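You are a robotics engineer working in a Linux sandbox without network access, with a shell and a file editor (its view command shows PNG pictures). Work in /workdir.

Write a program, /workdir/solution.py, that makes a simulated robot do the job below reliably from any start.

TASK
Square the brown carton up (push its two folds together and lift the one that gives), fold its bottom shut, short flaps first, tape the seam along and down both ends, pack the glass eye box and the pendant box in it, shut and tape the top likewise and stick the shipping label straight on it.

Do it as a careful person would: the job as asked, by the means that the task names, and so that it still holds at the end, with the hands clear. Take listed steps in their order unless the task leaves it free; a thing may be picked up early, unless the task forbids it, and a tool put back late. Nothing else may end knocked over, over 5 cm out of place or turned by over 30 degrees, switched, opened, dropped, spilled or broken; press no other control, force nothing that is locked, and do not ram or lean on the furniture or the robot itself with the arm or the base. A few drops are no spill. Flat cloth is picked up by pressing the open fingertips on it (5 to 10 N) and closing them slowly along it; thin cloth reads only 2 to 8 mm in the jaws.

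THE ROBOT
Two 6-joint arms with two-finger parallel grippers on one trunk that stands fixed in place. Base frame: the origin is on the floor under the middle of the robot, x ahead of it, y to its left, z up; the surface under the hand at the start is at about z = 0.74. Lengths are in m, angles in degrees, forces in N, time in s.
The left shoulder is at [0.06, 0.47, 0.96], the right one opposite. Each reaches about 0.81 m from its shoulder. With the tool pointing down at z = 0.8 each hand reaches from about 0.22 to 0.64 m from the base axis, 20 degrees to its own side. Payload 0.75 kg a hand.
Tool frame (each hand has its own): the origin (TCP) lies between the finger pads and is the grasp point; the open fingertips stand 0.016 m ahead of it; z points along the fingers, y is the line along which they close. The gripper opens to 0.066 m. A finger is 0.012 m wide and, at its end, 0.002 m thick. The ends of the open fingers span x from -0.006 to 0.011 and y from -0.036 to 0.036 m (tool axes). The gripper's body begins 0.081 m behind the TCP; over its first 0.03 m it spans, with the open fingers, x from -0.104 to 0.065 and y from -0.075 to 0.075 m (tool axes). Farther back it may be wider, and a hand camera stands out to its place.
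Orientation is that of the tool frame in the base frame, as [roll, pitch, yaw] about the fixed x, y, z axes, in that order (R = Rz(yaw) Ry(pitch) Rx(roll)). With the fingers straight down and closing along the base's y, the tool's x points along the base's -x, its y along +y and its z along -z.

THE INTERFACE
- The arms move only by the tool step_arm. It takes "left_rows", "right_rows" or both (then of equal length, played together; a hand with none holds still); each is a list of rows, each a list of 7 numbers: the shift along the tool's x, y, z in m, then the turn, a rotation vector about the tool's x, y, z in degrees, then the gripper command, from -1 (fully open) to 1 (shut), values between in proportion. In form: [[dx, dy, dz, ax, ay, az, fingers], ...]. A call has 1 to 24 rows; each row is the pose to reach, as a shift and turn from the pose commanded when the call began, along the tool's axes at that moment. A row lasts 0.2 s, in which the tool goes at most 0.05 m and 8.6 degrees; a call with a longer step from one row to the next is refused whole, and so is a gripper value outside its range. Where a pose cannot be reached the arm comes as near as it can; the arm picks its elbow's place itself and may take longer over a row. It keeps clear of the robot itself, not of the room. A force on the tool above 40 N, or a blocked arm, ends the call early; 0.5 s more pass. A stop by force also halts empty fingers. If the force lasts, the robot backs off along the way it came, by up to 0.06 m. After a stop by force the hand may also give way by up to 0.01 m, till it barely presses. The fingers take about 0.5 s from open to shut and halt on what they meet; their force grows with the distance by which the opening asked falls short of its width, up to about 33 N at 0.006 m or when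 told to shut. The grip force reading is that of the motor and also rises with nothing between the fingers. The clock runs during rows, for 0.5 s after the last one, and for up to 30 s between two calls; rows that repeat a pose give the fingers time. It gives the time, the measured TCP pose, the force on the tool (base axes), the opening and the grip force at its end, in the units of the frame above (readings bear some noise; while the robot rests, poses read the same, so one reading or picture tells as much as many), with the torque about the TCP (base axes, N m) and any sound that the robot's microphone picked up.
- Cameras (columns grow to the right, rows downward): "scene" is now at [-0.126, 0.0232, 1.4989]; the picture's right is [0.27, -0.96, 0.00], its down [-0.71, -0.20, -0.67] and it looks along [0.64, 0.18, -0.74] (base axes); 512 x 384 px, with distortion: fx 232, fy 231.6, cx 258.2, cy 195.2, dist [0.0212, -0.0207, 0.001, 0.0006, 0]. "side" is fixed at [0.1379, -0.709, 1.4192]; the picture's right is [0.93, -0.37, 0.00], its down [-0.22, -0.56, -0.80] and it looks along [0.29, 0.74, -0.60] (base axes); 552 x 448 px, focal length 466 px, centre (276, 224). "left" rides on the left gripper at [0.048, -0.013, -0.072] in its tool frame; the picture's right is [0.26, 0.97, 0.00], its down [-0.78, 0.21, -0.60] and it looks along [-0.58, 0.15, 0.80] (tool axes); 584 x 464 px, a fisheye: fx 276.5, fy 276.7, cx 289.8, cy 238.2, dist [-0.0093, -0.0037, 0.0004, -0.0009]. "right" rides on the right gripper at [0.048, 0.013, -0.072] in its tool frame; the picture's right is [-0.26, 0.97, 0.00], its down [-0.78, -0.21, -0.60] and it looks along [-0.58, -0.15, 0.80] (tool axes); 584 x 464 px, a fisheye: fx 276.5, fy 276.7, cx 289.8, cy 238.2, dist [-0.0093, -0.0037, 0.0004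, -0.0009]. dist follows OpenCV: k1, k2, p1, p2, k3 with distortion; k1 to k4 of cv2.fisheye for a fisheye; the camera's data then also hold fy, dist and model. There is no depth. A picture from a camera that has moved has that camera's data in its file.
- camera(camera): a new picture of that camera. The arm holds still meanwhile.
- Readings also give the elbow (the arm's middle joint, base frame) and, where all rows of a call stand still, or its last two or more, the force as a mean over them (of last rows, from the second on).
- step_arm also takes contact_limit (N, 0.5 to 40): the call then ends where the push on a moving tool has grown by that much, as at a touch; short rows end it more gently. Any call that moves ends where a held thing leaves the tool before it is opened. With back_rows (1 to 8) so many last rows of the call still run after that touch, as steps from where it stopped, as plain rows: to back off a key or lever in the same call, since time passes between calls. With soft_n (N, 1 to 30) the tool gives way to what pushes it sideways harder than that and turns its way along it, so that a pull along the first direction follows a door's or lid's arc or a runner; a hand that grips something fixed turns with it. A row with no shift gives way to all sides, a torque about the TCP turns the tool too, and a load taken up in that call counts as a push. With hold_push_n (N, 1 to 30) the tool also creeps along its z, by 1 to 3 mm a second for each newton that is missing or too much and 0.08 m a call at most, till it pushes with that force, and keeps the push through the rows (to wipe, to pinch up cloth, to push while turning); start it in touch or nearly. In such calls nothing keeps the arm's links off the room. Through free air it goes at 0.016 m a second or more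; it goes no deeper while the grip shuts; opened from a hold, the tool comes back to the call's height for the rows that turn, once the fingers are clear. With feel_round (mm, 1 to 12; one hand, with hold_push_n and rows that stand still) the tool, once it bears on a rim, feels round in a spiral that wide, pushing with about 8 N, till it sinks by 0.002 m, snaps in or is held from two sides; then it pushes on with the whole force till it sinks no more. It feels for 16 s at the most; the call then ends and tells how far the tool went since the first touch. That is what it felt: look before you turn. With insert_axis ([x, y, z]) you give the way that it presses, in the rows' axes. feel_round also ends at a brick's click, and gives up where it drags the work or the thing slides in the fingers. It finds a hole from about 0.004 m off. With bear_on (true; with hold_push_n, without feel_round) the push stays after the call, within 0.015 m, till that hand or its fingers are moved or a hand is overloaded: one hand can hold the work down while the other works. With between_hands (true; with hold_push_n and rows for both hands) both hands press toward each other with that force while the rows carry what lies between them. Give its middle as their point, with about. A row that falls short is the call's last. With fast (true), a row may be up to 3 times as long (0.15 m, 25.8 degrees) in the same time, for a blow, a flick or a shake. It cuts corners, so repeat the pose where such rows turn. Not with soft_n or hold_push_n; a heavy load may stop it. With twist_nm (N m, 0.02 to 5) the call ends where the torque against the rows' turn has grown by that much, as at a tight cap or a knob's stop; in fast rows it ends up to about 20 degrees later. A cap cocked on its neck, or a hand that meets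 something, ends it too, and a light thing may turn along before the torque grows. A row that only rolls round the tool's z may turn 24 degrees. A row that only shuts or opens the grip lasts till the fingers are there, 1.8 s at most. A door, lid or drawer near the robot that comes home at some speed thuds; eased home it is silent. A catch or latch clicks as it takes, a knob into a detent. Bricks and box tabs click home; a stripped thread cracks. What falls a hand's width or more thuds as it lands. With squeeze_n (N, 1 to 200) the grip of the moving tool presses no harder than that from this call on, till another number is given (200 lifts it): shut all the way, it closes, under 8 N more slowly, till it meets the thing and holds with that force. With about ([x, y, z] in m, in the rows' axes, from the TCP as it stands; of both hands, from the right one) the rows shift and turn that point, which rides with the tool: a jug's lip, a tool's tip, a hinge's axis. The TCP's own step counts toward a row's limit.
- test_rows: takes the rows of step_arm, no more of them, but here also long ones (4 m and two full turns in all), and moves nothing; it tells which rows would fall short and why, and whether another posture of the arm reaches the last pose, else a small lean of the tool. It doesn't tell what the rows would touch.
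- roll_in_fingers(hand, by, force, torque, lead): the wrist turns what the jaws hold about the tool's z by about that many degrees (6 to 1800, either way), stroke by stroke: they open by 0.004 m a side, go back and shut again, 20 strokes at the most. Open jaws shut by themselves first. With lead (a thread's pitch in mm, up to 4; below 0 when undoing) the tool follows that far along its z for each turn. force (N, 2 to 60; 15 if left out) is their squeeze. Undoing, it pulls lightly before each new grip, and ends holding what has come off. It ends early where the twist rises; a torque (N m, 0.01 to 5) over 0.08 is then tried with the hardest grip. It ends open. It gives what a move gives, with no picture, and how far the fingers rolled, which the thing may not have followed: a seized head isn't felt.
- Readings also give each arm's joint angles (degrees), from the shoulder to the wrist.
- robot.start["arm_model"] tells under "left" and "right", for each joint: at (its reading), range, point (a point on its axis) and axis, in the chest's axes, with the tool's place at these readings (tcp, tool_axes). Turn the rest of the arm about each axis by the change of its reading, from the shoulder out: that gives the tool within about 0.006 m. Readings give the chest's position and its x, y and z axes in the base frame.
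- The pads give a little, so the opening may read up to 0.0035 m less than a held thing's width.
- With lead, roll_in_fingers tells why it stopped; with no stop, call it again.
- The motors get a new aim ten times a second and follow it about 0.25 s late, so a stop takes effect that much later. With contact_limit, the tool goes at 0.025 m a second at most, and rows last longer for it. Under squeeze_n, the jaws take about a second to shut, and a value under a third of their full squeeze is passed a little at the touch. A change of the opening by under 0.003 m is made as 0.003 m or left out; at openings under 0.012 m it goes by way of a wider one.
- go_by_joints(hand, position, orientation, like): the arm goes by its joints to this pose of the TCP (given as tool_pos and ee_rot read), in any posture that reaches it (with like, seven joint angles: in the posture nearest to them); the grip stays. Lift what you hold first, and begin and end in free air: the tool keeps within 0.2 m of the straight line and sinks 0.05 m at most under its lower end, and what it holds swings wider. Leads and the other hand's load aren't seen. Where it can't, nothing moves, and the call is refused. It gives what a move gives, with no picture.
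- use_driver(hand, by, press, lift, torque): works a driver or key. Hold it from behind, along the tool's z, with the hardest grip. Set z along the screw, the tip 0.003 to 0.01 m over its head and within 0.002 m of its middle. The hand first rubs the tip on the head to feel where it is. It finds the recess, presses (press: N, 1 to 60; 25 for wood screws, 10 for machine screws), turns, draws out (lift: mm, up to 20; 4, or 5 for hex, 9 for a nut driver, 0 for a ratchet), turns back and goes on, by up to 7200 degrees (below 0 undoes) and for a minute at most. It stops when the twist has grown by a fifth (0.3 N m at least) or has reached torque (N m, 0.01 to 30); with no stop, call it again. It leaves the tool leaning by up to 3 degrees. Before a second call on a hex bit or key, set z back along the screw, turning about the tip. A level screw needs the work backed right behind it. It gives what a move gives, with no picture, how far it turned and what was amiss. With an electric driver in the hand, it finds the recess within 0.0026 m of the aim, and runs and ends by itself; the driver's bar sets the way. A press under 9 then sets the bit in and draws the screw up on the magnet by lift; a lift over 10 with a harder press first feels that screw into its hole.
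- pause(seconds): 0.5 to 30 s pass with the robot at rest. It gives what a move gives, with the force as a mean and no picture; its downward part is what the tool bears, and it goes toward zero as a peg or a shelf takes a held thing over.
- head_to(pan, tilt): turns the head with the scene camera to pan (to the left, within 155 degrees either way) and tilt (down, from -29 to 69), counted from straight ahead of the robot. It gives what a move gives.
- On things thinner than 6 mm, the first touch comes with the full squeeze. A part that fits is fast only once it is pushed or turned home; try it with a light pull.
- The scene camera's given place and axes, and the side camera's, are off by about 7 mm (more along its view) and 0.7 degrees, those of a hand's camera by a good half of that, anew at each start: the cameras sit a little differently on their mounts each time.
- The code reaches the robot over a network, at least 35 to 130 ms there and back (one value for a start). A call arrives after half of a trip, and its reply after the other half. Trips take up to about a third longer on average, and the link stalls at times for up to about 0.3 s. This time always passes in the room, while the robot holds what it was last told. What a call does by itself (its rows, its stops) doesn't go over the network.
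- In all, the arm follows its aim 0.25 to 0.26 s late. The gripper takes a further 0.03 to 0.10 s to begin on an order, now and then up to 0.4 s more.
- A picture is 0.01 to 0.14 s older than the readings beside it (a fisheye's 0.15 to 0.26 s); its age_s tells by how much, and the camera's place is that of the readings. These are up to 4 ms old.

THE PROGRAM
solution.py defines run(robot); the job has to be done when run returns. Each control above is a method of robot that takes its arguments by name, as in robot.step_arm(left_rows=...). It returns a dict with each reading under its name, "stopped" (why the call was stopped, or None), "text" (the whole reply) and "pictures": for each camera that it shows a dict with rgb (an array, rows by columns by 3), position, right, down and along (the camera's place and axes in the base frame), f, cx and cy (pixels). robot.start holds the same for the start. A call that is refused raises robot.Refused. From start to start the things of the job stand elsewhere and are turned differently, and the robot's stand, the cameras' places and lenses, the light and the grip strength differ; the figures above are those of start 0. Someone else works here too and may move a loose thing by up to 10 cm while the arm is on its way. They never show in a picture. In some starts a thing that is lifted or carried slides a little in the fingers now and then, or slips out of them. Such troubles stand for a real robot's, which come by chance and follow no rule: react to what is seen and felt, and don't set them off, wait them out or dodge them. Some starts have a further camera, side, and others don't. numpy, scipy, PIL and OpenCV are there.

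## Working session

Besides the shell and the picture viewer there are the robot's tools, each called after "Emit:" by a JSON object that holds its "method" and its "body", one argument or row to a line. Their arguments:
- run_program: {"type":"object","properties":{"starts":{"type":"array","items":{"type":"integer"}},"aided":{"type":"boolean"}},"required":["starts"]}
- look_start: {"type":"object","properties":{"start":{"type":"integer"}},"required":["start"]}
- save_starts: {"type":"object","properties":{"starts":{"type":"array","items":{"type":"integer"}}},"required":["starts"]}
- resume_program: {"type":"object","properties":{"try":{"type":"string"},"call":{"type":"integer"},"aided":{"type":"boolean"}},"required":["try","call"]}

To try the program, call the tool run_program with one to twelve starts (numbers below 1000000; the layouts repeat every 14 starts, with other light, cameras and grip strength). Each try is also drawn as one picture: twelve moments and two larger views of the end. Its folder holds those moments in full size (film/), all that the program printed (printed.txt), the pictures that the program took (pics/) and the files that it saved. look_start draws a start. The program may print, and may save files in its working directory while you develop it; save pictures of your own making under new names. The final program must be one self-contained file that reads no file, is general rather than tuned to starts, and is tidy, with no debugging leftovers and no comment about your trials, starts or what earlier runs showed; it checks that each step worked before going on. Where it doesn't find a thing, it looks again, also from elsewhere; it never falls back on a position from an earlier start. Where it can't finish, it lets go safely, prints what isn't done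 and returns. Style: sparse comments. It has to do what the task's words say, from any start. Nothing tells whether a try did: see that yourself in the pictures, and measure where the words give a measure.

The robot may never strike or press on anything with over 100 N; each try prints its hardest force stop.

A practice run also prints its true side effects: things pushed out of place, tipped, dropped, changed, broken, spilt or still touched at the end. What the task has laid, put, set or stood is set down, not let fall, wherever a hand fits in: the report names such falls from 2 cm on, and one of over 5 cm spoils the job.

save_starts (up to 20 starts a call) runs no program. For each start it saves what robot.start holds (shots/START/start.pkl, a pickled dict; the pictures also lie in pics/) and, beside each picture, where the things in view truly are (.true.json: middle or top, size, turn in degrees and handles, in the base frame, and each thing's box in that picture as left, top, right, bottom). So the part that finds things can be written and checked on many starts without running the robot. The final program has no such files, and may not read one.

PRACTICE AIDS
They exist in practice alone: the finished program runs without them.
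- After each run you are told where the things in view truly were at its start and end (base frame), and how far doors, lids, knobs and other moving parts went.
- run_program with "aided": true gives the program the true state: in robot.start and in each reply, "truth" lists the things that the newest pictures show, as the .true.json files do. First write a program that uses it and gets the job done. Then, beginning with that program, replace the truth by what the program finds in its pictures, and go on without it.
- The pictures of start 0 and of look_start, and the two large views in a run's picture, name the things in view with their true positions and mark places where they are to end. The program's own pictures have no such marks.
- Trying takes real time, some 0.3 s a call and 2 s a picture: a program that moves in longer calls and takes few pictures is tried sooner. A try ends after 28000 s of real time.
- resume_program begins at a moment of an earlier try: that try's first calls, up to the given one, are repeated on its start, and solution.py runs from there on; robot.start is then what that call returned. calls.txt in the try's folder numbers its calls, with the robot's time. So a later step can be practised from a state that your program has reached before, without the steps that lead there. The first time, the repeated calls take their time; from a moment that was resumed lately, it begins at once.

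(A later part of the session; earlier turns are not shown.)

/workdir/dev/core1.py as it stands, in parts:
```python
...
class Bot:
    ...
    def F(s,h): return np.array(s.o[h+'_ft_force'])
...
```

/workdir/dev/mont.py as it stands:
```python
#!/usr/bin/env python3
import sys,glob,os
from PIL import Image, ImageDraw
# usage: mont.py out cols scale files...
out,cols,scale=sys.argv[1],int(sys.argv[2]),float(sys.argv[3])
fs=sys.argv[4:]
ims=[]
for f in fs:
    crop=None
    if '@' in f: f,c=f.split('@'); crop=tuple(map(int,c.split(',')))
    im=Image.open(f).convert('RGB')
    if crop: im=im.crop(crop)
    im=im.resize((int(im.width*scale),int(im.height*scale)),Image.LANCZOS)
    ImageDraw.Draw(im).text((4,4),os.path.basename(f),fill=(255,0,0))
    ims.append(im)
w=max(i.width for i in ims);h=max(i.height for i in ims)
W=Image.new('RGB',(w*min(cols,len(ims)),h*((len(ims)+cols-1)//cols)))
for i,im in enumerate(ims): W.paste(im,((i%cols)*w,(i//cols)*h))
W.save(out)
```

```bash
cd /workdir; ls; ls dev
```

```text
dev
pics
runs
shots
solution.py
start0
tmp
cal.pkl
cam.py
core0.py
core1.py
core2.py
dry.py
e0.py
e1.py
e10.py
e11.py
e12.py
e13.py
e14.py
e15.py
e16.py
e2.py
e3.py
e4.py
e5.py
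e6.py
e7.py
e8.py
e9.py
fit0.py
geo.py
kin.py
last.sh
lg.sh
mk.sh
mont.py
plan.py
```

```bash
cd /workdir; cat dev/kin.py dev/geo.py dev/core1.py
```

```text
import numpy as np, time, pickle, cv2
from scipy.spatial.transform import Rotation as Rot
np.set_printoptions(precision=4,suppress=True,linewidth=160)
X,Y,Z=np.eye(3)
SIDE={'left':1.0,'right':-1.0}
def unit(v):
    v=np.asarray(v,float); return v/np.linalg.norm(v)
def rpy(a): return Rot.from_euler('xyz', a, degrees=True).as_matrix()
def rot(axis,deg): return Rot.from_rotvec(unit(axis)*deg,degrees=True).as_matrix()
def rv(R): return Rot.from_matrix(R).as_rotvec(degrees=True)
def frame(z, y):
    z=unit(z); y=np.array(y,float); y=unit(y-z*(y@z))
    return np.c_[np.cross(y,z),y,z]
DOWN=frame(-Z,Y)
LIM=np.array([[-175,175],[-104,70],[2,178],[-175,175],[-105,126],[-175,175.]])
def shoulder(h): return np.array([0.06,0.47*SIDE[h],0.96])
def fk(h,q):
    s=-SIDE[h]
    R1=rot(Z,s*q[0]); R2=R1@rot(Y,q[1]); e=shoulder(h)+R2@[0.05955,0,0.3]
    R3=R2@rot(Y,q[2]); w=e+R3@[0,0,0.3]
    R=R3@rot(Z,s*q[3])@rot(Y,q[4])@rot(Z,s*q[5])
    return w+0.1997*R[:,2],R,e,w
def ik(h,p,R,near=None):
    s=-SIDE[h]; w=np.asarray(p)-0.1997*R[:,2]-shoulder(h)
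    a=np.hypot(0.05955,0.3); off=np.arctan2(0.05955,0.3); d=np.linalg.norm(w)
    c=(d*d-a*a-0.09)/(2*a*0.3)
    if abs(c)>1: return None
    b=np.arccos(c); r=np.hypot(w[0],w[1])
    q2=np.arctan2(r,w[2])-np.arctan2(0.3*np.sin(b),a+0.3*np.cos(b))-off; q4=b+off
    az=np.arctan2(w[1],w[0])
    M=(rot(Z,np.degrees(az))@rot(Y,np.degrees(q2+q4))).T@R
    t=np.arccos(np.clip(M[2,2],-1,1)); u=np.arctan2(M[1,2],M[0,2]); v=np.arctan2(M[2,1],-M[2,0])
    wrap=lambda x:(x+180)%360-180
    out=[]
    for f in (0,1):
        q=np.degrees([s*az,q2,q4,s*(u+f*np.pi),t*(1-2*f),s*(v+f*np.pi)]); q[[3,5]]=wrap(q[[3,5]])
        if near is not None: q[[3,5]]=near[[3,5]]+wrap(q[[3,5]]-near[[3,5]])
        out.append(q)
    if near is None: return out[0] if abs(out[0][3])<120 else out[1]
    return min(out,key=lambda q:np.abs(q-near).sum())
def margin(q): return -99 if q is None else min((q-LIM[:,0]).min(),(LIM[:,1]-q).min())
def box_points(lo,hi,gap=0.012):
    axes=[np.linspace(a,b,max(2,int(np.ceil((b-a)/gap))+1)) for a,b in zip(lo,hi)]
    P=np.stack(np.meshgrid(*axes),-1).reshape(-1,3)
    return P[(np.isclose(P,lo)|np.isclose(P,hi)).any(1)]
BODY=np.vstack([box_points(np.array(a)/1000,np.array(b)/1000,0.02) for a,b in [
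    ((-28,-75,-94),(25,75,-67)),((-38,-30,-132),(15,30,-94)),((-125,-25,-130),(-60,25,-85)),((40,-28,-88),(65,28,-66)),((-22,-22,-200),(22,22,-132))]])
def finger_points(width):
    P=[]
    for t in np.linspace(0,1,6):
        for x in np.linspace(-3.5-23.5*t,8.5+21.5*t,3):
            for y in (0,2+25*t): P+=[(x,s*(width*500+y),16-61*t) for s in (-1,1)]
    return np.array(P)/1000
def hand_points(p,R,width): return p+np.vstack([BODY,finger_points(width)])@R.T
def box_distance(P,centre,R,size):
    d=np.abs((P-centre)@R)-np.array(size)/2
    return np.linalg.norm(np.maximum(d,0),axis=-1)+np.minimum(d.max(-1),0)
LOG=open('log.txt','w')
def log(*a): print(*a,file=LOG,flush=True)
class Bot:
    def __init__(s, robot, cal, state=None):
        s.r=robot; s.o=robot.start; s.cal=cal; s.calls=0; s.T={}
        s.raw={h:(np.array(s.o[h+'_tool_pos']),rpy(s.o[h+'_ee_rot'])) for h in SIDE}
        s.p={h:s.pos(h) for h in SIDE}; s.R={h:s.ori(h) for h in SIDE}
        s.g={h:-1 for h in SIDE}; s.fr={h:np.zeros(6) for h in SIDE}
        if state: s.raw,s.p,s.R,s.g,s.calls,s.T,s.fr=pickle.load(open(state,'rb'))
        s.upd(s.o)
    def upd(s,o):
        for t in o.get('truth',[]): s.T[t['name']]=t
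    def save(s,name):
        pickle.dump((s.raw,s.p,s.R,s.g,s.calls,s.T,s.fr),open(name+'.pkl','wb')); log('SAVED',name,'call',s.calls)
    def err(s,h,q):
        c=s.cal[h]; p0,R0,_,_=fk(h,q); p1,R1,_,_=fk(h,q+c[:6]); return p1-p0+c[12:]/1000,R1@R0.T
    def pos(s,h): return np.array(s.o[h+'_tool_pos'])+s.err(h,s.q(h))[0]
    def ori(s,h): return s.err(h,s.q(h))[1]@rpy(s.o[h+'_ee_rot'])
    def F(s,h): return np.array(s.o[h+'_ft_force'])
    def q(s,h): return np.delete(s.o[h+'_joint angles'],2)
    def play(s,paths,**kw):
        n=max(len(v) for v in paths.values())
        paths={h:list(v)+[v[-1]]*(n-len(v)) for h,v in paths.items()}
        raw={}
        for h,v in paths.items():
            c=s.cal[h]; raw[h]=[]; fr=s.fr[h]
            q=ik(h,s.p[h]-c[12:]/1000,s.R[h],s.q(h)+c[:6])
            if q is None: q=s.q(h)+c[:6]
            for p,R,g in v:
                q2=ik(h,p-c[12:]/1000,R,q)
                if q2 is None or margin(q2-c[:6])<0: raise RuntimeError(f'limit {h} {p} {q2}')
                fr=np.clip(fr+(q2-q)/0.15,-1,1); q=q2
                _,_,e,w=fk(h,q); tau=(7.9*np.hypot(*(e-shoulder(h))[:2])*1.17+11*np.hypot(*(w-shoulder(h))[:2]))
                ff=fr*[0.08,0.075*tau,0.35,0.1,0.15,0.15]-[0,SAG[h]*tau,0,0,0,0]
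                raw[h].append((*fk(h,q-c[:6]+ff)[:2],g,fr))
        for i in range(0,n,24):
            rows={h+'_rows':[[*(s.raw[h][1].T@(p-s.raw[h][0])),*rv(s.raw[h][1].T@R),g] for p,R,g,_ in v[i:i+24]] for h,v in raw.items()}
            before={h:s.pos(h) for h in SIDE}; s.o=o=s.r.step_arm(**rows,**kw); s.calls+=1; s.upd(o); why=o['stopped']
            for h,v in paths.items():
                old=s.raw[h]; s.p[h],s.R[h],s.g[h]=v[i:i+24][-1]; s.raw[h]=raw[h][i:i+24][-1][:2]; s.fr[h]=raw[h][i:i+24][-1][3]
                if why or (np.linalg.norm(s.p[h]-s.pos(h))>0.08):
                    s.p[h],s.R[h]=s.pos(h),s.ori(h); s.raw[h]=m=(np.array(o[h+'_tool_pos']),rpy(o[h+'_ee_rot'])); s.fr[h]=np.zeros(6)
                    if why and "row's line" in why:
                        k=i+int(why.split('row ')[1].split()[0].strip(':,'))-1
                        a=raw[h][k-1] if k>i else old; z=raw[h][k]; d=z[0]-a[0]
                        t=(m[0]-a[0])@d/(d@d+1e-12); s.raw[h]=(a[0]+t*d,z[1]); s.R[h]=v[k][1]; s.fr[h]=z[3]
            extra=[l for l in o['text'].split('\n') if l.split(':')[0].split('_')[0] not in('left','right','clock','chest position','chest axes','head pan, tilt') and 'joints allow' not in l and 'stops so far' not in l]
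            extra=[l.replace("the force on the tool changed by as much as was asked; the commanded pose now lies on the row's line, as far along as the tool got",'TOUCH') for l in extra]
            extra=[l[:60] for l in extra]
            for h in SIDE:
              if h in paths or np.linalg.norm(s.pos(h)-before[h])>0.003: log(s.calls,f"{o['clock']:.0f}",h[0] if h in paths else '('+h[0],s.p[h].round(3),'e',((s.pos(h)-s.p[h])*1000).round().astype(int),rv(s.ori(h)@s.R[h].T).round().astype(int),'F',s.F(h).round().astype(int),'w',round(o[h+'_width']*1000,1),*extra)
            if why: return why
    def line(s,h,p,R,g,n):
        p0,R0=s.p[h],s.R[h]; w=rv(R@R0.T)
        return [(p0+(p-p0)*i/n,Rot.from_rotvec(w*i/n,degrees=True).as_matrix()@R0,g) for i in range(1,n+1)]
    def go(s,step=0.032,turn=6,hold=0,kw={},**t):
        T={};n=1
        for h,a in t.items():
            a=tuple(a)+(None,)*(3-len(a))
            p=s.p[h] if a[0] is None else np.array(a[0],float); R=s.R[h] if a[1] is None else a[1]; g=s.g[h] if a[2] is None else a[2]
            T[h]=(p,R,g); n=max(n,int(np.ceil(max(np.linalg.norm(p-s.p[h])/step,np.linalg.norm(rv(R@s.R[h].T))/turn))))
        return s.play({h:s.line(h,*T[h],n)+[T[h]]*hold for h in T},**kw)
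    def move(s,h,p=None,R=None,g=None,step=0.032,turn=6,hold=0,**kw):
        return s.go(step,turn,hold,kw,**{h:(p,R,g)})
    def by(s,h,d,**kw): return s.move(h,s.p[h]+d,**kw)
    def reach(s,h,p,R=None,g=None,tol=0.002,**kw):
        p=np.array(p,float); s.move(h,p,R,g,**kw)
        for _ in range(4):
            e=p-s.pos(h)
            if np.linalg.norm(e)<tol: break
            s.by(h,e*0.8)
    def look(s,*cs):
        for c in cs:
            o=s.r.camera(camera=c); s.calls+=1; s.upd(o)
        return o['pictures'][c]
    def pause(s,t):
        s.o=s.r.pause(seconds=t); s.calls+=1; s.upd(s.o)
    def show(s,tag='',*names):
        T=s.T; c=T.get('brown carton')
        short=lambda n:''.join(w[0] if w!='back' else 'k' for w in n.split()[2:4])
        log('TRUTH',s.calls,tag,c and (c['centre'],c['yaw'],c['tilt']),' '.join(f"{short(n)}={T[n]['now']:.0f}" for n in sorted(T,key=lambda n:n.split()[3:4]) if 'now' in T[n]))
        for n in names: log('   ',T.get(n))
SAG={'left':0.11,'right':0.03}
CAL=pickle.load(open('/workdir/dev/cal.pkl','rb'))
def tool(az,tilt,roll=0): return rot(Z,az)@rot(Y,-tilt)@DOWN@rot(Z,roll)
def calpic(b,h,c):
    dp,dR=b.err(h,b.q(h)); p=np.array(b.o[h+'_tool_pos']); R=rpy(b.o[h+'_ee_rot']); m=b.cal[h]
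    c=dict(c); Q=dR@R@Rot.from_rotvec(m[6:9],degrees=True).as_matrix()@R.T
    c['position']=p+dp+dR@(c['position']-p+R@m[9:12]/1000)
    for k in('right','down','along'): c[k]=Q@c[k]
    return c
def camto(h,cam,target,up):
    z=unit(np.array(target)-cam); A=frame(z,-np.array(up,float))
    s=SIDE[h]; M=np.array([[0.26*s,0.97,0],[-0.78,0.21*s,-0.6],[-0.58,0.15*s,0.8]]).T
    u,_,v=np.linalg.svd(M); R=A@(u@v).T
    return cam-R@[0.048,-0.013*s,-0.072],R
def tip(p,R): return np.array(p,float)-R@[0.0025,0,0.016]
def tipof(b,h): return b.pos(h)+b.ori(h)@[0.0025,0,0.016]
def aim(h,target,R,d):
    s=SIDE[h]; return np.array(target)-d*(R@unit([-0.58,0.15*s,0.8]))-R@[0.048,-0.013*s,-0.072]
ROLLER=np.array([0.1425,-0.0515,0.002])
def gunR(az,beta): return rot(Z,az)@rot(Y,beta)@rot(X,90)
def truegun(b,guess):
    t=b.T['red tape gun']; c=np.array(t['centre']); h=np.array(t['handles'][0])
    from scipy.optimize import least_squares
    def f(w):
        R=Rot.from_rotvec(w).as_matrix()@guess
        return [*(R@[-0.094,-0.0165,0]+c-h)*1000,*(R[:2,0]@[-np.sin(np.radians(t['yaw'])),np.cos(np.radians(t['yaw']))]*100,),np.degrees(np.arccos(R[2,2]))-t['tilt'],*w*3]
    return c,Rot.from_rotvec(least_squares(f,np.zeros(3)).x).as_matrix()@guess
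def inhand(b,guess):
    c,R=truegun(b,b.ori('right')@guess); b.G=(b.ori('right').T@(c+R@ROLLER-b.pos('right')),b.ori('right').T@R); log('inhand',b.G[0],rv(DOWN@b.G[1]))
def byroller(b,p,az,beta):
    R=gunR(az,beta)@b.G[1].T; return np.array(p)-R@b.G[0],R,1
def roller(b): return b.pos('right')+b.ori('right')@b.G[0]
def rollpath(b,pts,step=0.01,turn=3):
    out=[]
    for a,c in zip(pts,pts[1:]):
        n=int(max(np.linalg.norm(np.subtract(c[0],a[0]))/step,abs(c[1]-a[1])/turn,abs(c[2]-a[2])/turn))+1
        out+=[byroller(b,*[np.array(u)+(np.array(v)-np.array(u))*i/n for u,v in zip(a,c)]) for i in range(1,n+1)]
    return out
def jgo(b,hold=0,**t):
    Q={};n=1
    for h,(p,R,g) in t.items():
        c=b.cal[h]; off=c[12:]/1000; q0=ik(h,b.p[h]-off,b.R[h],b.q(h)+c[:6]); q=ik(h,np.array(p)-off,R)
        if q is None: raise RuntimeError(f'unreachable {h} {p}')
        f=q*[1,1,1,1,-1,1]; f[[3,5]]=(f[[3,5]]+360)%360-180
        q=q if q[4]>0 else f; Q[h]=(q0,q,g,off)
        S=[fk(h,q0+(q-q0)*u)[:2] for u in np.linspace(0,1,11)]
        n=max(n,int(np.abs(q-q0).max()/9)+1,*[int(10*max(np.linalg.norm(a[0]-c[0])/0.035,np.linalg.norm(rv(a[1].T@c[1]))/6.5))+1 for a,c in zip(S,S[1:])])
    return b.play({h:[(fk(h,q0+(q-q0)*u)[0]+off,fk(h,q0+(q-q0)*u)[1],g) for u in [*np.arange(1,n+1)/n,*[1]*hold]] for h,(q0,q,g,off) in Q.items()})
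def cframe(b):
    T=b.T; L=np.array(T['brown carton left wall']['centre']); Rr=np.array(T['brown carton right wall']['centre'])
    u=Rr-L; az=np.degrees(np.arctan2(u[1],u[0])); c=(L+Rr)/2; c[2]+=0.043
    return c,az,rot(Z,az)
```

```bash
cd /workdir; cat dev/core2.py dev/e16.py; cat dev/mk.sh dev/lg.sh dev/last.sh
```

```text
HU,HV,FL=0.1068,0.0938,0.094
# flap name -> (inward direction in carton frame, half distance, hinge drop, half width)
FLAP={'L':(X,HU,-0.004,0.090),'R':(-X,HU,-0.004,0.090),'F':(Y,HV,0,0.105),'K':(-Y,HV,0,0.105)}
def flapframe(c,az,n,th):
    d,half,drop,w=FLAP[n]; Q=rot(Z,az); a=np.cross(Z,d); B=rot(a,th)
    return c+Q@(-d*half+Z*drop), Q@B@Z, Q@B@d, Q@a   # hinge mid, along flap, inner normal, hinge axis
def panels(c,az,ang):
    out={}
    for n,th in ang.items():
        o,e,nn,a=flapframe(c,az,n,th); out[n]=(o+e*FL/2,np.c_[e,nn,a],(FL,0.0035,2*FLAP[n][3]))
        o,e,nn,a=flapframe(c,az,n,0); out[n+'w']=(o-e*0.09,np.c_[e,nn,a],(0.18,0.0035,2*FLAP[n][3]))
    return out
def ikp(h,p,R):
    q=ik(h,p,R)
    if q is None: return None
    f=q*[1,1,1,1,-1,1]; f[[3,5]]=(f[[3,5]]+360)%360-180
    return q if q[4]>0 else f
def qual(h,p,R):
    q=ikp(h,p,R)
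    if q is None: return -99
    return min(margin(q),q[4]-10,q[2]-25)
def clear(p,R,w,pan,skip=()):
    P=hand_points(p,R,w); return min((box_distance(P,*v).min(),k) for k,v in pan.items() if k not in skip)
def pinch(c,az,n,th,s,lam,flip,r=0.078):
    o,e,nn,a=flapframe(c,az,n,th); v=rot(Z,az)@(Y if n in 'LR' else X)
    z=-e*np.cos(np.radians(lam))+v*np.sin(np.radians(lam)); y=np.cross(v,e)*flip
    return o+e*r+v*s,frame(z,y)

def angles(b):
    g=lambda n,w: b.T['brown carton %s %s flap'%(n,w)]['now']
    w='bottom' if b.T['brown carton front bottom flap']['centre'][2]>b.T['brown carton front top flap']['centre'][2] else 'top'
    return dict(L=g('left',w),R=g('right',w),F=g('front',w),K=g('back',w))
def check(b,c,az,ang,tag=''):
    pan=panels(c,az,ang); out=[]
    for h in SIDE:
        P=hand_points(b.p[h],b.R[h],0.033*(1-b.g[h]))
        out+=[f'{h[0]}-{k}:{d*1000:.0f}' for k,v in pan.items() if (d:=box_distance(P,*v).min())<0.008]
    log('CHECK',tag,*out)
def press(c,az,n,th,r,s,R,g=1,off=0.003):
    o,e,nn,a=flapframe(c,az,n,th); side=rot(Z,az)@(Y if n in 'LR' else X)
    return tip(o+e*r+side*s-nn*off,R),R,g
def see(b,tag,cam='scene'):
    b.look(cam); b.show(tag); c,az,Q=cframe(b)
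    if type(b.r).__name__=='Fake' and hasattr(b,'want'): c,az=b.want; Q=rot(Z,az)
    log('   ',c,round(az)); return c,az,Q
def path(b,h,P,**kw):
    b.move(h,*P[0]); return b.play({h:P[1:]},**kw)
def run(robot):
    b=Bot(robot,CAL[1],'/workdir/runs/025_start1/down.pkl'); c,az,Q=cframe(b); c[2]=0.919
    b.want=(np.array([0.39,-0.085,0.919]),-88)
    def both(c,az,tl,tr,g,gl=(0.03,0),gr=(0.04,36)):
        return dict(left=(*pinch(c,az,'L',tl,*gl,-1),g),right=(*pinch(c,az,'R',tr,*gr,-1),g))
    b.go(hold=2,**both(c,az,-30,-30,-0.5,(0.05,-18),(0.05,-18))); b.go(**both(c,az,-22,-22,-0.5)); b.go(hold=4,**both(c,az,-22,-22,1))
    c,az=b.want; b.go(step=0.01,**both(c+Z*0.004,az,-28,-22,1)); b.go(**both(c-Z*0.002,az,-30,-22,1)); Q=rot(Z,az)
    b.play({'right':[both(c,az,-30,t,1)['right'] for t in [*np.linspace(-22,46,14),*np.linspace(46,22,6)]]}); b.move('right',g=-0.6,hold=2); b.by('right',-0.06*b.R['right'][:,2]); c,az,Q=see(b,'pre'); V=-0.016
    Rr=lambda t:Q@rot(Y,15*(95-t)/75)@tool(90,1+12*(95-t)/75)
    b.move('right',*press(c,az,'R',22,0.13,V,Rr(20),g=-0.6,off=0.04))
    path(b,'right',[press(c,az,'R',t,0.07,V,Rr(t)) for t in np.linspace(0,95,14)]); c,az,Q=see(b,'R90')
    b.move('left',*pinch(c,az,'L',-21,0.03,0,-1),-0.6,hold=2); b.by('left',-0.05*b.R['left'][:,2]+[0,0.02,0]); c,az,Q=see(b,'Lfree')
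    Rl=Q@tool(0,48); b.move('left',*press(c,az,'L',-21,0.13,V,Rl,off=0.03))
    path(b,'left',[press(c,az,'L',t,0.075-0.025*max(0,t/95),V+0.008,Rl) for t in np.linspace(-42,95,18)]); c,az,Q=see(b,'L90')
    b.save('short'); P=[]; p0=Q.T@(tipof(b,'right')-c); log(p0)
    for t in np.linspace(0,1,8):
        R=Q@rot(Y,7*np.sin(np.pi*t)**0.5)@tool(90,1+11*t); w=0.066*t
        P.append((tip(c+Q@[0.036,V,-0.008],R)-R[:,1]*np.sign(R[:,1]@Q[:,0])*w/2,R,1-2*t))
    path(b,'right',P+[P[-1]]*2)
    b.by('left',Q@[-0.04,0,0.03]); b.by('left',Q@[-0.04,0,0.04]); c,az,Q=see(b,'straddle')
    RK=lambda t:Q@rot(X,-8*(90-t)/90)@tool(0,45+8*(90-t)/90)
    b.move('left',*press(c,az,'K',-25,0.068,-0.135,RK(0)))
    path(b,'left',[press(c,az,'K',t,0.065,-0.075,RK(t)) for t in np.linspace(-25,93,18)]); c,az,Q=see(b,'K90'); b.save('K')
    R=Q@tool(90,3); b.by('right',Q@[0.04,0,0.03])
    b.move('right',tip(c+Q@[0.04,0.05,0.025],R),R); b.move('right',tip(c+Q@[0.04,0.05,-0.007],R),R,step=0.01); b.by('left',Q@[-0.065,0,0.06]); c,az,Q=see(b,'pressed')
    RF=lambda t:Q@rot(X,15*(90-t)/90)@tool(0,42)
    b.move('left',*press(c,az,'F',-25,0.07,-0.135,RF(0)))
    path(b,'left',[press(c,az,'F',t,0.07,-0.07,RF(max(t,0))) for t in np.linspace(-25,94,18)]); c,az,Q=see(b,'F90'); b.save('F')
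    P=[]
    for t in np.linspace(0,1,8):
        R=Q@rot(X,8*np.sin(np.pi*t)**0.5)@tool(0,42); w=0.066*t
        P.append((tip(c+Q@[-0.07,-0.025-0.008*t,-0.008],R)+R[:,1]*np.sign(R[:,1]@Q[:,1])*w/2,R,1-2*t))
    path(b,'left',P+[P[-1]]*2); b.by('right',Q@[0.06,-0.04,0.07]); see(b,'held'); b.save('held')
#!/bin/bash
# mk.sh X.py START [state.pkl]
cd /workdir/dev; cat kin.py geo.py core1.py core2.py $1 > ../solution.py
cat >> ../solution.py <<'F'
_run=run
def run(robot):
    if type(robot).__name__=='Fake': return _run(robot)
    try: _run(robot)
    except Exception as e:
        import traceback; log('ERROR',repr(e),[f.lineno for f in traceback.extract_tb(e.__traceback__)])
F
rm -f ../tmp/m.png; shift; [ -n "$1" ] && python3 dry.py $@
#!/bin/bash
d=$(/workdir/dev/last.sh); echo $d; cut -c1-${1:-170} $d/log.txt
#!/bin/bash
ls -dt /workdir/runs/*/ | head -1
```

Emit:
{"method": "resume_program", "body": {
  "try": "025_start1",
  "call": 68,
  "aided": true
}}

```text
start 1: the program ran to its end; ended at 267 s after 42 calls; force stops 0; side effects: carton back bottom is still touched; carton front bottom is still touched; picture: runs/034_start1/film.png
truly, at the start (base frame, m): brown carton middle [0.39, -0.009, 0.742], turned -88.0 degrees; glass eye box middle [0.313, 0.257, 0.765], turned 107.0 degrees; brown carton inside top [0.352, -0.01, 0.836], turned -88.0 degrees; pendant box middle [0.423, 0.271, 0.76], turned -88.0 degrees; shipping label middle [0.579, 0.175, 0.815], turned -74.0 degrees; brown carton left bottom flap middle [0.303, 0.001, 0.749], turned to 0.0 degrees (shut 90.0, open 0.0); brown carton front bottom flap middle [0.299, -0.012, 0.742], turned to 0.0 degrees (shut 90.0, open 0.0); brown carton left wall middle [0.389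, 0.004, 0.749], turned to 2.0 degrees (shut 90.0, open 0.0); brown carton back bottom flap middle [0.306, -0.197, 0.752], turned to 0.0 degrees (shut 90.0, open 0.0); brown carton back wall middle [0.396, -0.193, 0.752], turned to 178.0 degrees (shut 90.0, open 0.0); brown carton left top flap middle [0.475, 0.007, 0.749], turned to 0.0 degrees (shut 90.0, open 0.0); brown carton front top flap middle [0.48, -0.005, 0.742], turned to 0.0 degrees (shut 90.0, open 0.0); brown carton back top flap middle [0.486, -0.19, 0.752], turned to 0.0 degrees (shut 90.0, open 0.0); label feeder middle [0.604, 0.182, 0.777], turned -74.0 degrees
truly, at the end (base frame, m): brown carton middle [0.307, -0.071, 0.876], turned -91.0 degrees; glass eye box middle [0.313, 0.257, 0.765], turned 107.0 degrees; brown carton inside top [0.401, -0.072, 0.914], turned -91.0 degrees; pendant box middle [0.423, 0.271, 0.76], turned -88.0 degrees; shipping label middle [0.579, 0.175, 0.815], turned -74.0 degrees; brown carton left bottom flap middle [0.404, -0.009, 0.916], turned to 89.9 degrees (shut 90.0, open 0.0); brown carton left wall middle [0.403, 0.038, 0.876], turned to 92.0 degrees (shut 90.0, open 0.0); brown carton right bottom flap middle [0.399, -0.129, 0.916], turned to 89.9 degrees (shut 90.0, open 0.0); brown carton front bottom flap middle [0.354, -0.072, 0.92], turned to 89.5 degrees (shut 90.0, open 0.0); brown carton back bottom flap middle [0.449, -0.066, 0.919], turned to 90.2 degrees (shut 90.0, open 0.0); brown carton right wall middle [0.4, -0.176, 0.876], turned to 92.0 degrees (shut 90.0, open 0.0); brown carton back wall middle [0.496, -0.067, 0.876], turned to 88.0 degrees (shut 90.0, open 0.0); brown carton left top flap middle [0.403, 0.037, 0.79], turned to 0.6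 degrees (shut 90.0, open 0.0); brown carton front top flap middle [0.306, -0.071, 0.786], turned to -0.8 degrees (shut 90.0, open 0.0); brown carton back top flap middle [0.494, -0.067, 0.786], turned to 2.7 degrees (shut 90.0, open 0.0); brown carton right top flap middle [0.4, -0.176, 0.79], turned to 0.0 degrees (shut 90.0, open 0.0)
truly, parts that move: brown carton left bottom flap turns from 90 (shut) to 0 (open) degrees: 0 at the start, -41.1 to 91.5 on the way, 89.9 at the end; brown carton front bottom flap turns from 90 (shut) to 0 (open) degrees: 0 at the start, -0.2 to 90.2 on the way, 89.5 at the end; brown carton left wall turns from 90 (shut) to 0 (open) degrees: 2 at the start, 2 to 92 on the way, 92 at the end; brown carton back bottom flap turns from 90 (shut) to 0 (open) degrees: 0 at the start, -1.5 to 90.3 on the way, 90.2 at the end; brown carton back wall turns from 90 (shut) to 0 (open) degrees: 178 at the start, 88 to 178 on the way, 88 at the end; brown carton left top flap turns from 90 (shut) to 0 (open) degrees: 0 at the start, 0 to 0.7 on the way, 0.6 at the end; brown carton front top flap turns from 90 (shut) to 0 (open) degrees: 0 at the start, -1.1 to 2.8 on the way, -0.8 at the end; brown carton back top flap turns from 90 (shut) to 0 (open) degrees: 0 at the start, -0.4 to 3.7 on the way, 2.7 at the end
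```

```bash
cd /workdir; dev/lg.sh 130 | grep -E "runs|TRUTH|^ |SAVED|ERROR|stop|F \[.*[0-9][0-9].*\] w"; ls runs/034_start1 runs/034_start1/pics | head -60
```

```text
/workdir/runs/034_start1/
TRUTH 77 pre ([0.298, -0.084, 0.878], -86.0, 90) lb=-30 fb=0 kb=-0 rb=18 lt=1 ft=1 kt=1 rt=0 lw=88 kw=92 rw=88
    [ 0.3925 -0.0805  0.921 ] -86
TRUTH 81 R90 ([0.301, -0.082, 0.876], -85.0, 90) lb=-30 fb=0 kb=-2 rb=92 lt=1 ft=0 kt=2 rt=0 lw=88 kw=92 rw=88
    [ 0.395  -0.0775  0.919 ] -85
TRUTH 84 Lfree ([0.301, -0.082, 0.876], -85.0, 90) lb=-21 fb=0 kb=-2 rb=92 lt=1 ft=0 kt=2 rt=0 lw=88 kw=92 rw=88
    [ 0.395  -0.0775  0.919 ] -85
TRUTH 88 L90 ([0.3, -0.082, 0.876], -85.0, 90) lb=82 fb=0 kb=-2 rb=92 lt=1 ft=1 kt=1 rt=0 lw=88 kw=92 rw=88
    [ 0.3945 -0.0765  0.919 ] -85
SAVED short call 88
TRUTH 93 straddle ([0.301, -0.068, 0.876], -86.0, 90) lb=91 fb=0 kb=-2 rb=98 lt=1 ft=0 kt=2 rt=0 lw=88 kw=92 rw=88
    [ 0.3955 -0.0645  0.919 ] -86
TRUTH 97 K90 ([0.295, -0.067, 0.876], -84.0, 90) lb=91 fb=0 kb=89 rb=98 lt=1 ft=3 kt=-0 rt=0 lw=88 kw=92 rw=88
    [ 0.389  -0.0595  0.919 ] -84
SAVED K call 97
100 254 r [ 0.444 -0.094  0.928] e [ 4 -3 12] [ 1 -1  0] F [ 2  2 18] w 66.1
TRUTH 102 pressed ([0.296, -0.073, 0.876], -83.0, 90) lb=90 fb=-0 kb=90 rb=90 lt=1 ft=0 kt=2 rt=0 lw=88 kw=92 rw=88
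    [ 0.3905 -0.063   0.919 ] -83
TRUTH 106 F90 ([0.305, -0.072, 0.876], -88.0, 90) lb=90 fb=89 kb=90 rb=90 lt=1 ft=0 kt=2 rt=0 lw=92 kw=88 rw=92
    [ 0.399  -0.0645  0.919 ] -88
SAVED F call 106
107 263 l [0.371 0.013 0.925] e [-9 -5 13] [-1  1 -1] F [-8  6 12] w 0.0
107 263 (r [ 0.444 -0.094  0.928] e [10 -6 12] [ 1 -2  0] F [ 5  2 12] w 65.7
108 265 l [0.396 0.014 0.925] e [-5 -4 13] [-1  1  0] F [-8  6 12] w 65.7
TRUTH 110 held ([0.307, -0.071, 0.876], -91.0, 90) lb=90 fb=90 kb=90 rb=90 lt=1 ft=-1 kt=3 rt=0 lw=92 kw=88 rw=92
    [ 0.4015 -0.069   0.919 ] -91
SAVED held call 110
runs/034_start1:
F.pkl
K.pkl
calls.txt
film
film.png
held.pkl
log.txt
pics
printed.txt
short.pkl
solution.py

runs/034_start1/pics:
092_scene.json
092_scene.png
102_scene.json
102_scene.png
106_scene.json
106_scene.png
109_scene.json
109_scene.png
113_scene.json
113_scene.png
118_scene.json
118_scene.png
122_scene.json
122_scene.png
127_scene.json
127_scene.png
131_scene.json
131_scene.png
135_scene.json
135_scene.png
```

```bash
cd /workdir
ls runs/034_start1/film; python3 dev/mont.py tmp/m.png 2 1 runs/034_start1/pics/135_scene.png runs/034_start1/film/$(ls runs/034_start1/film | tail -1)
```

```text
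00_204s.png
01_204s.png
02_217s.png
03_220s.png
04_227s.png
05_229s.png
06_243s.png
07_250s.png
08_255s.png
09_262s.png
10_267s.png
11_267s.png
```

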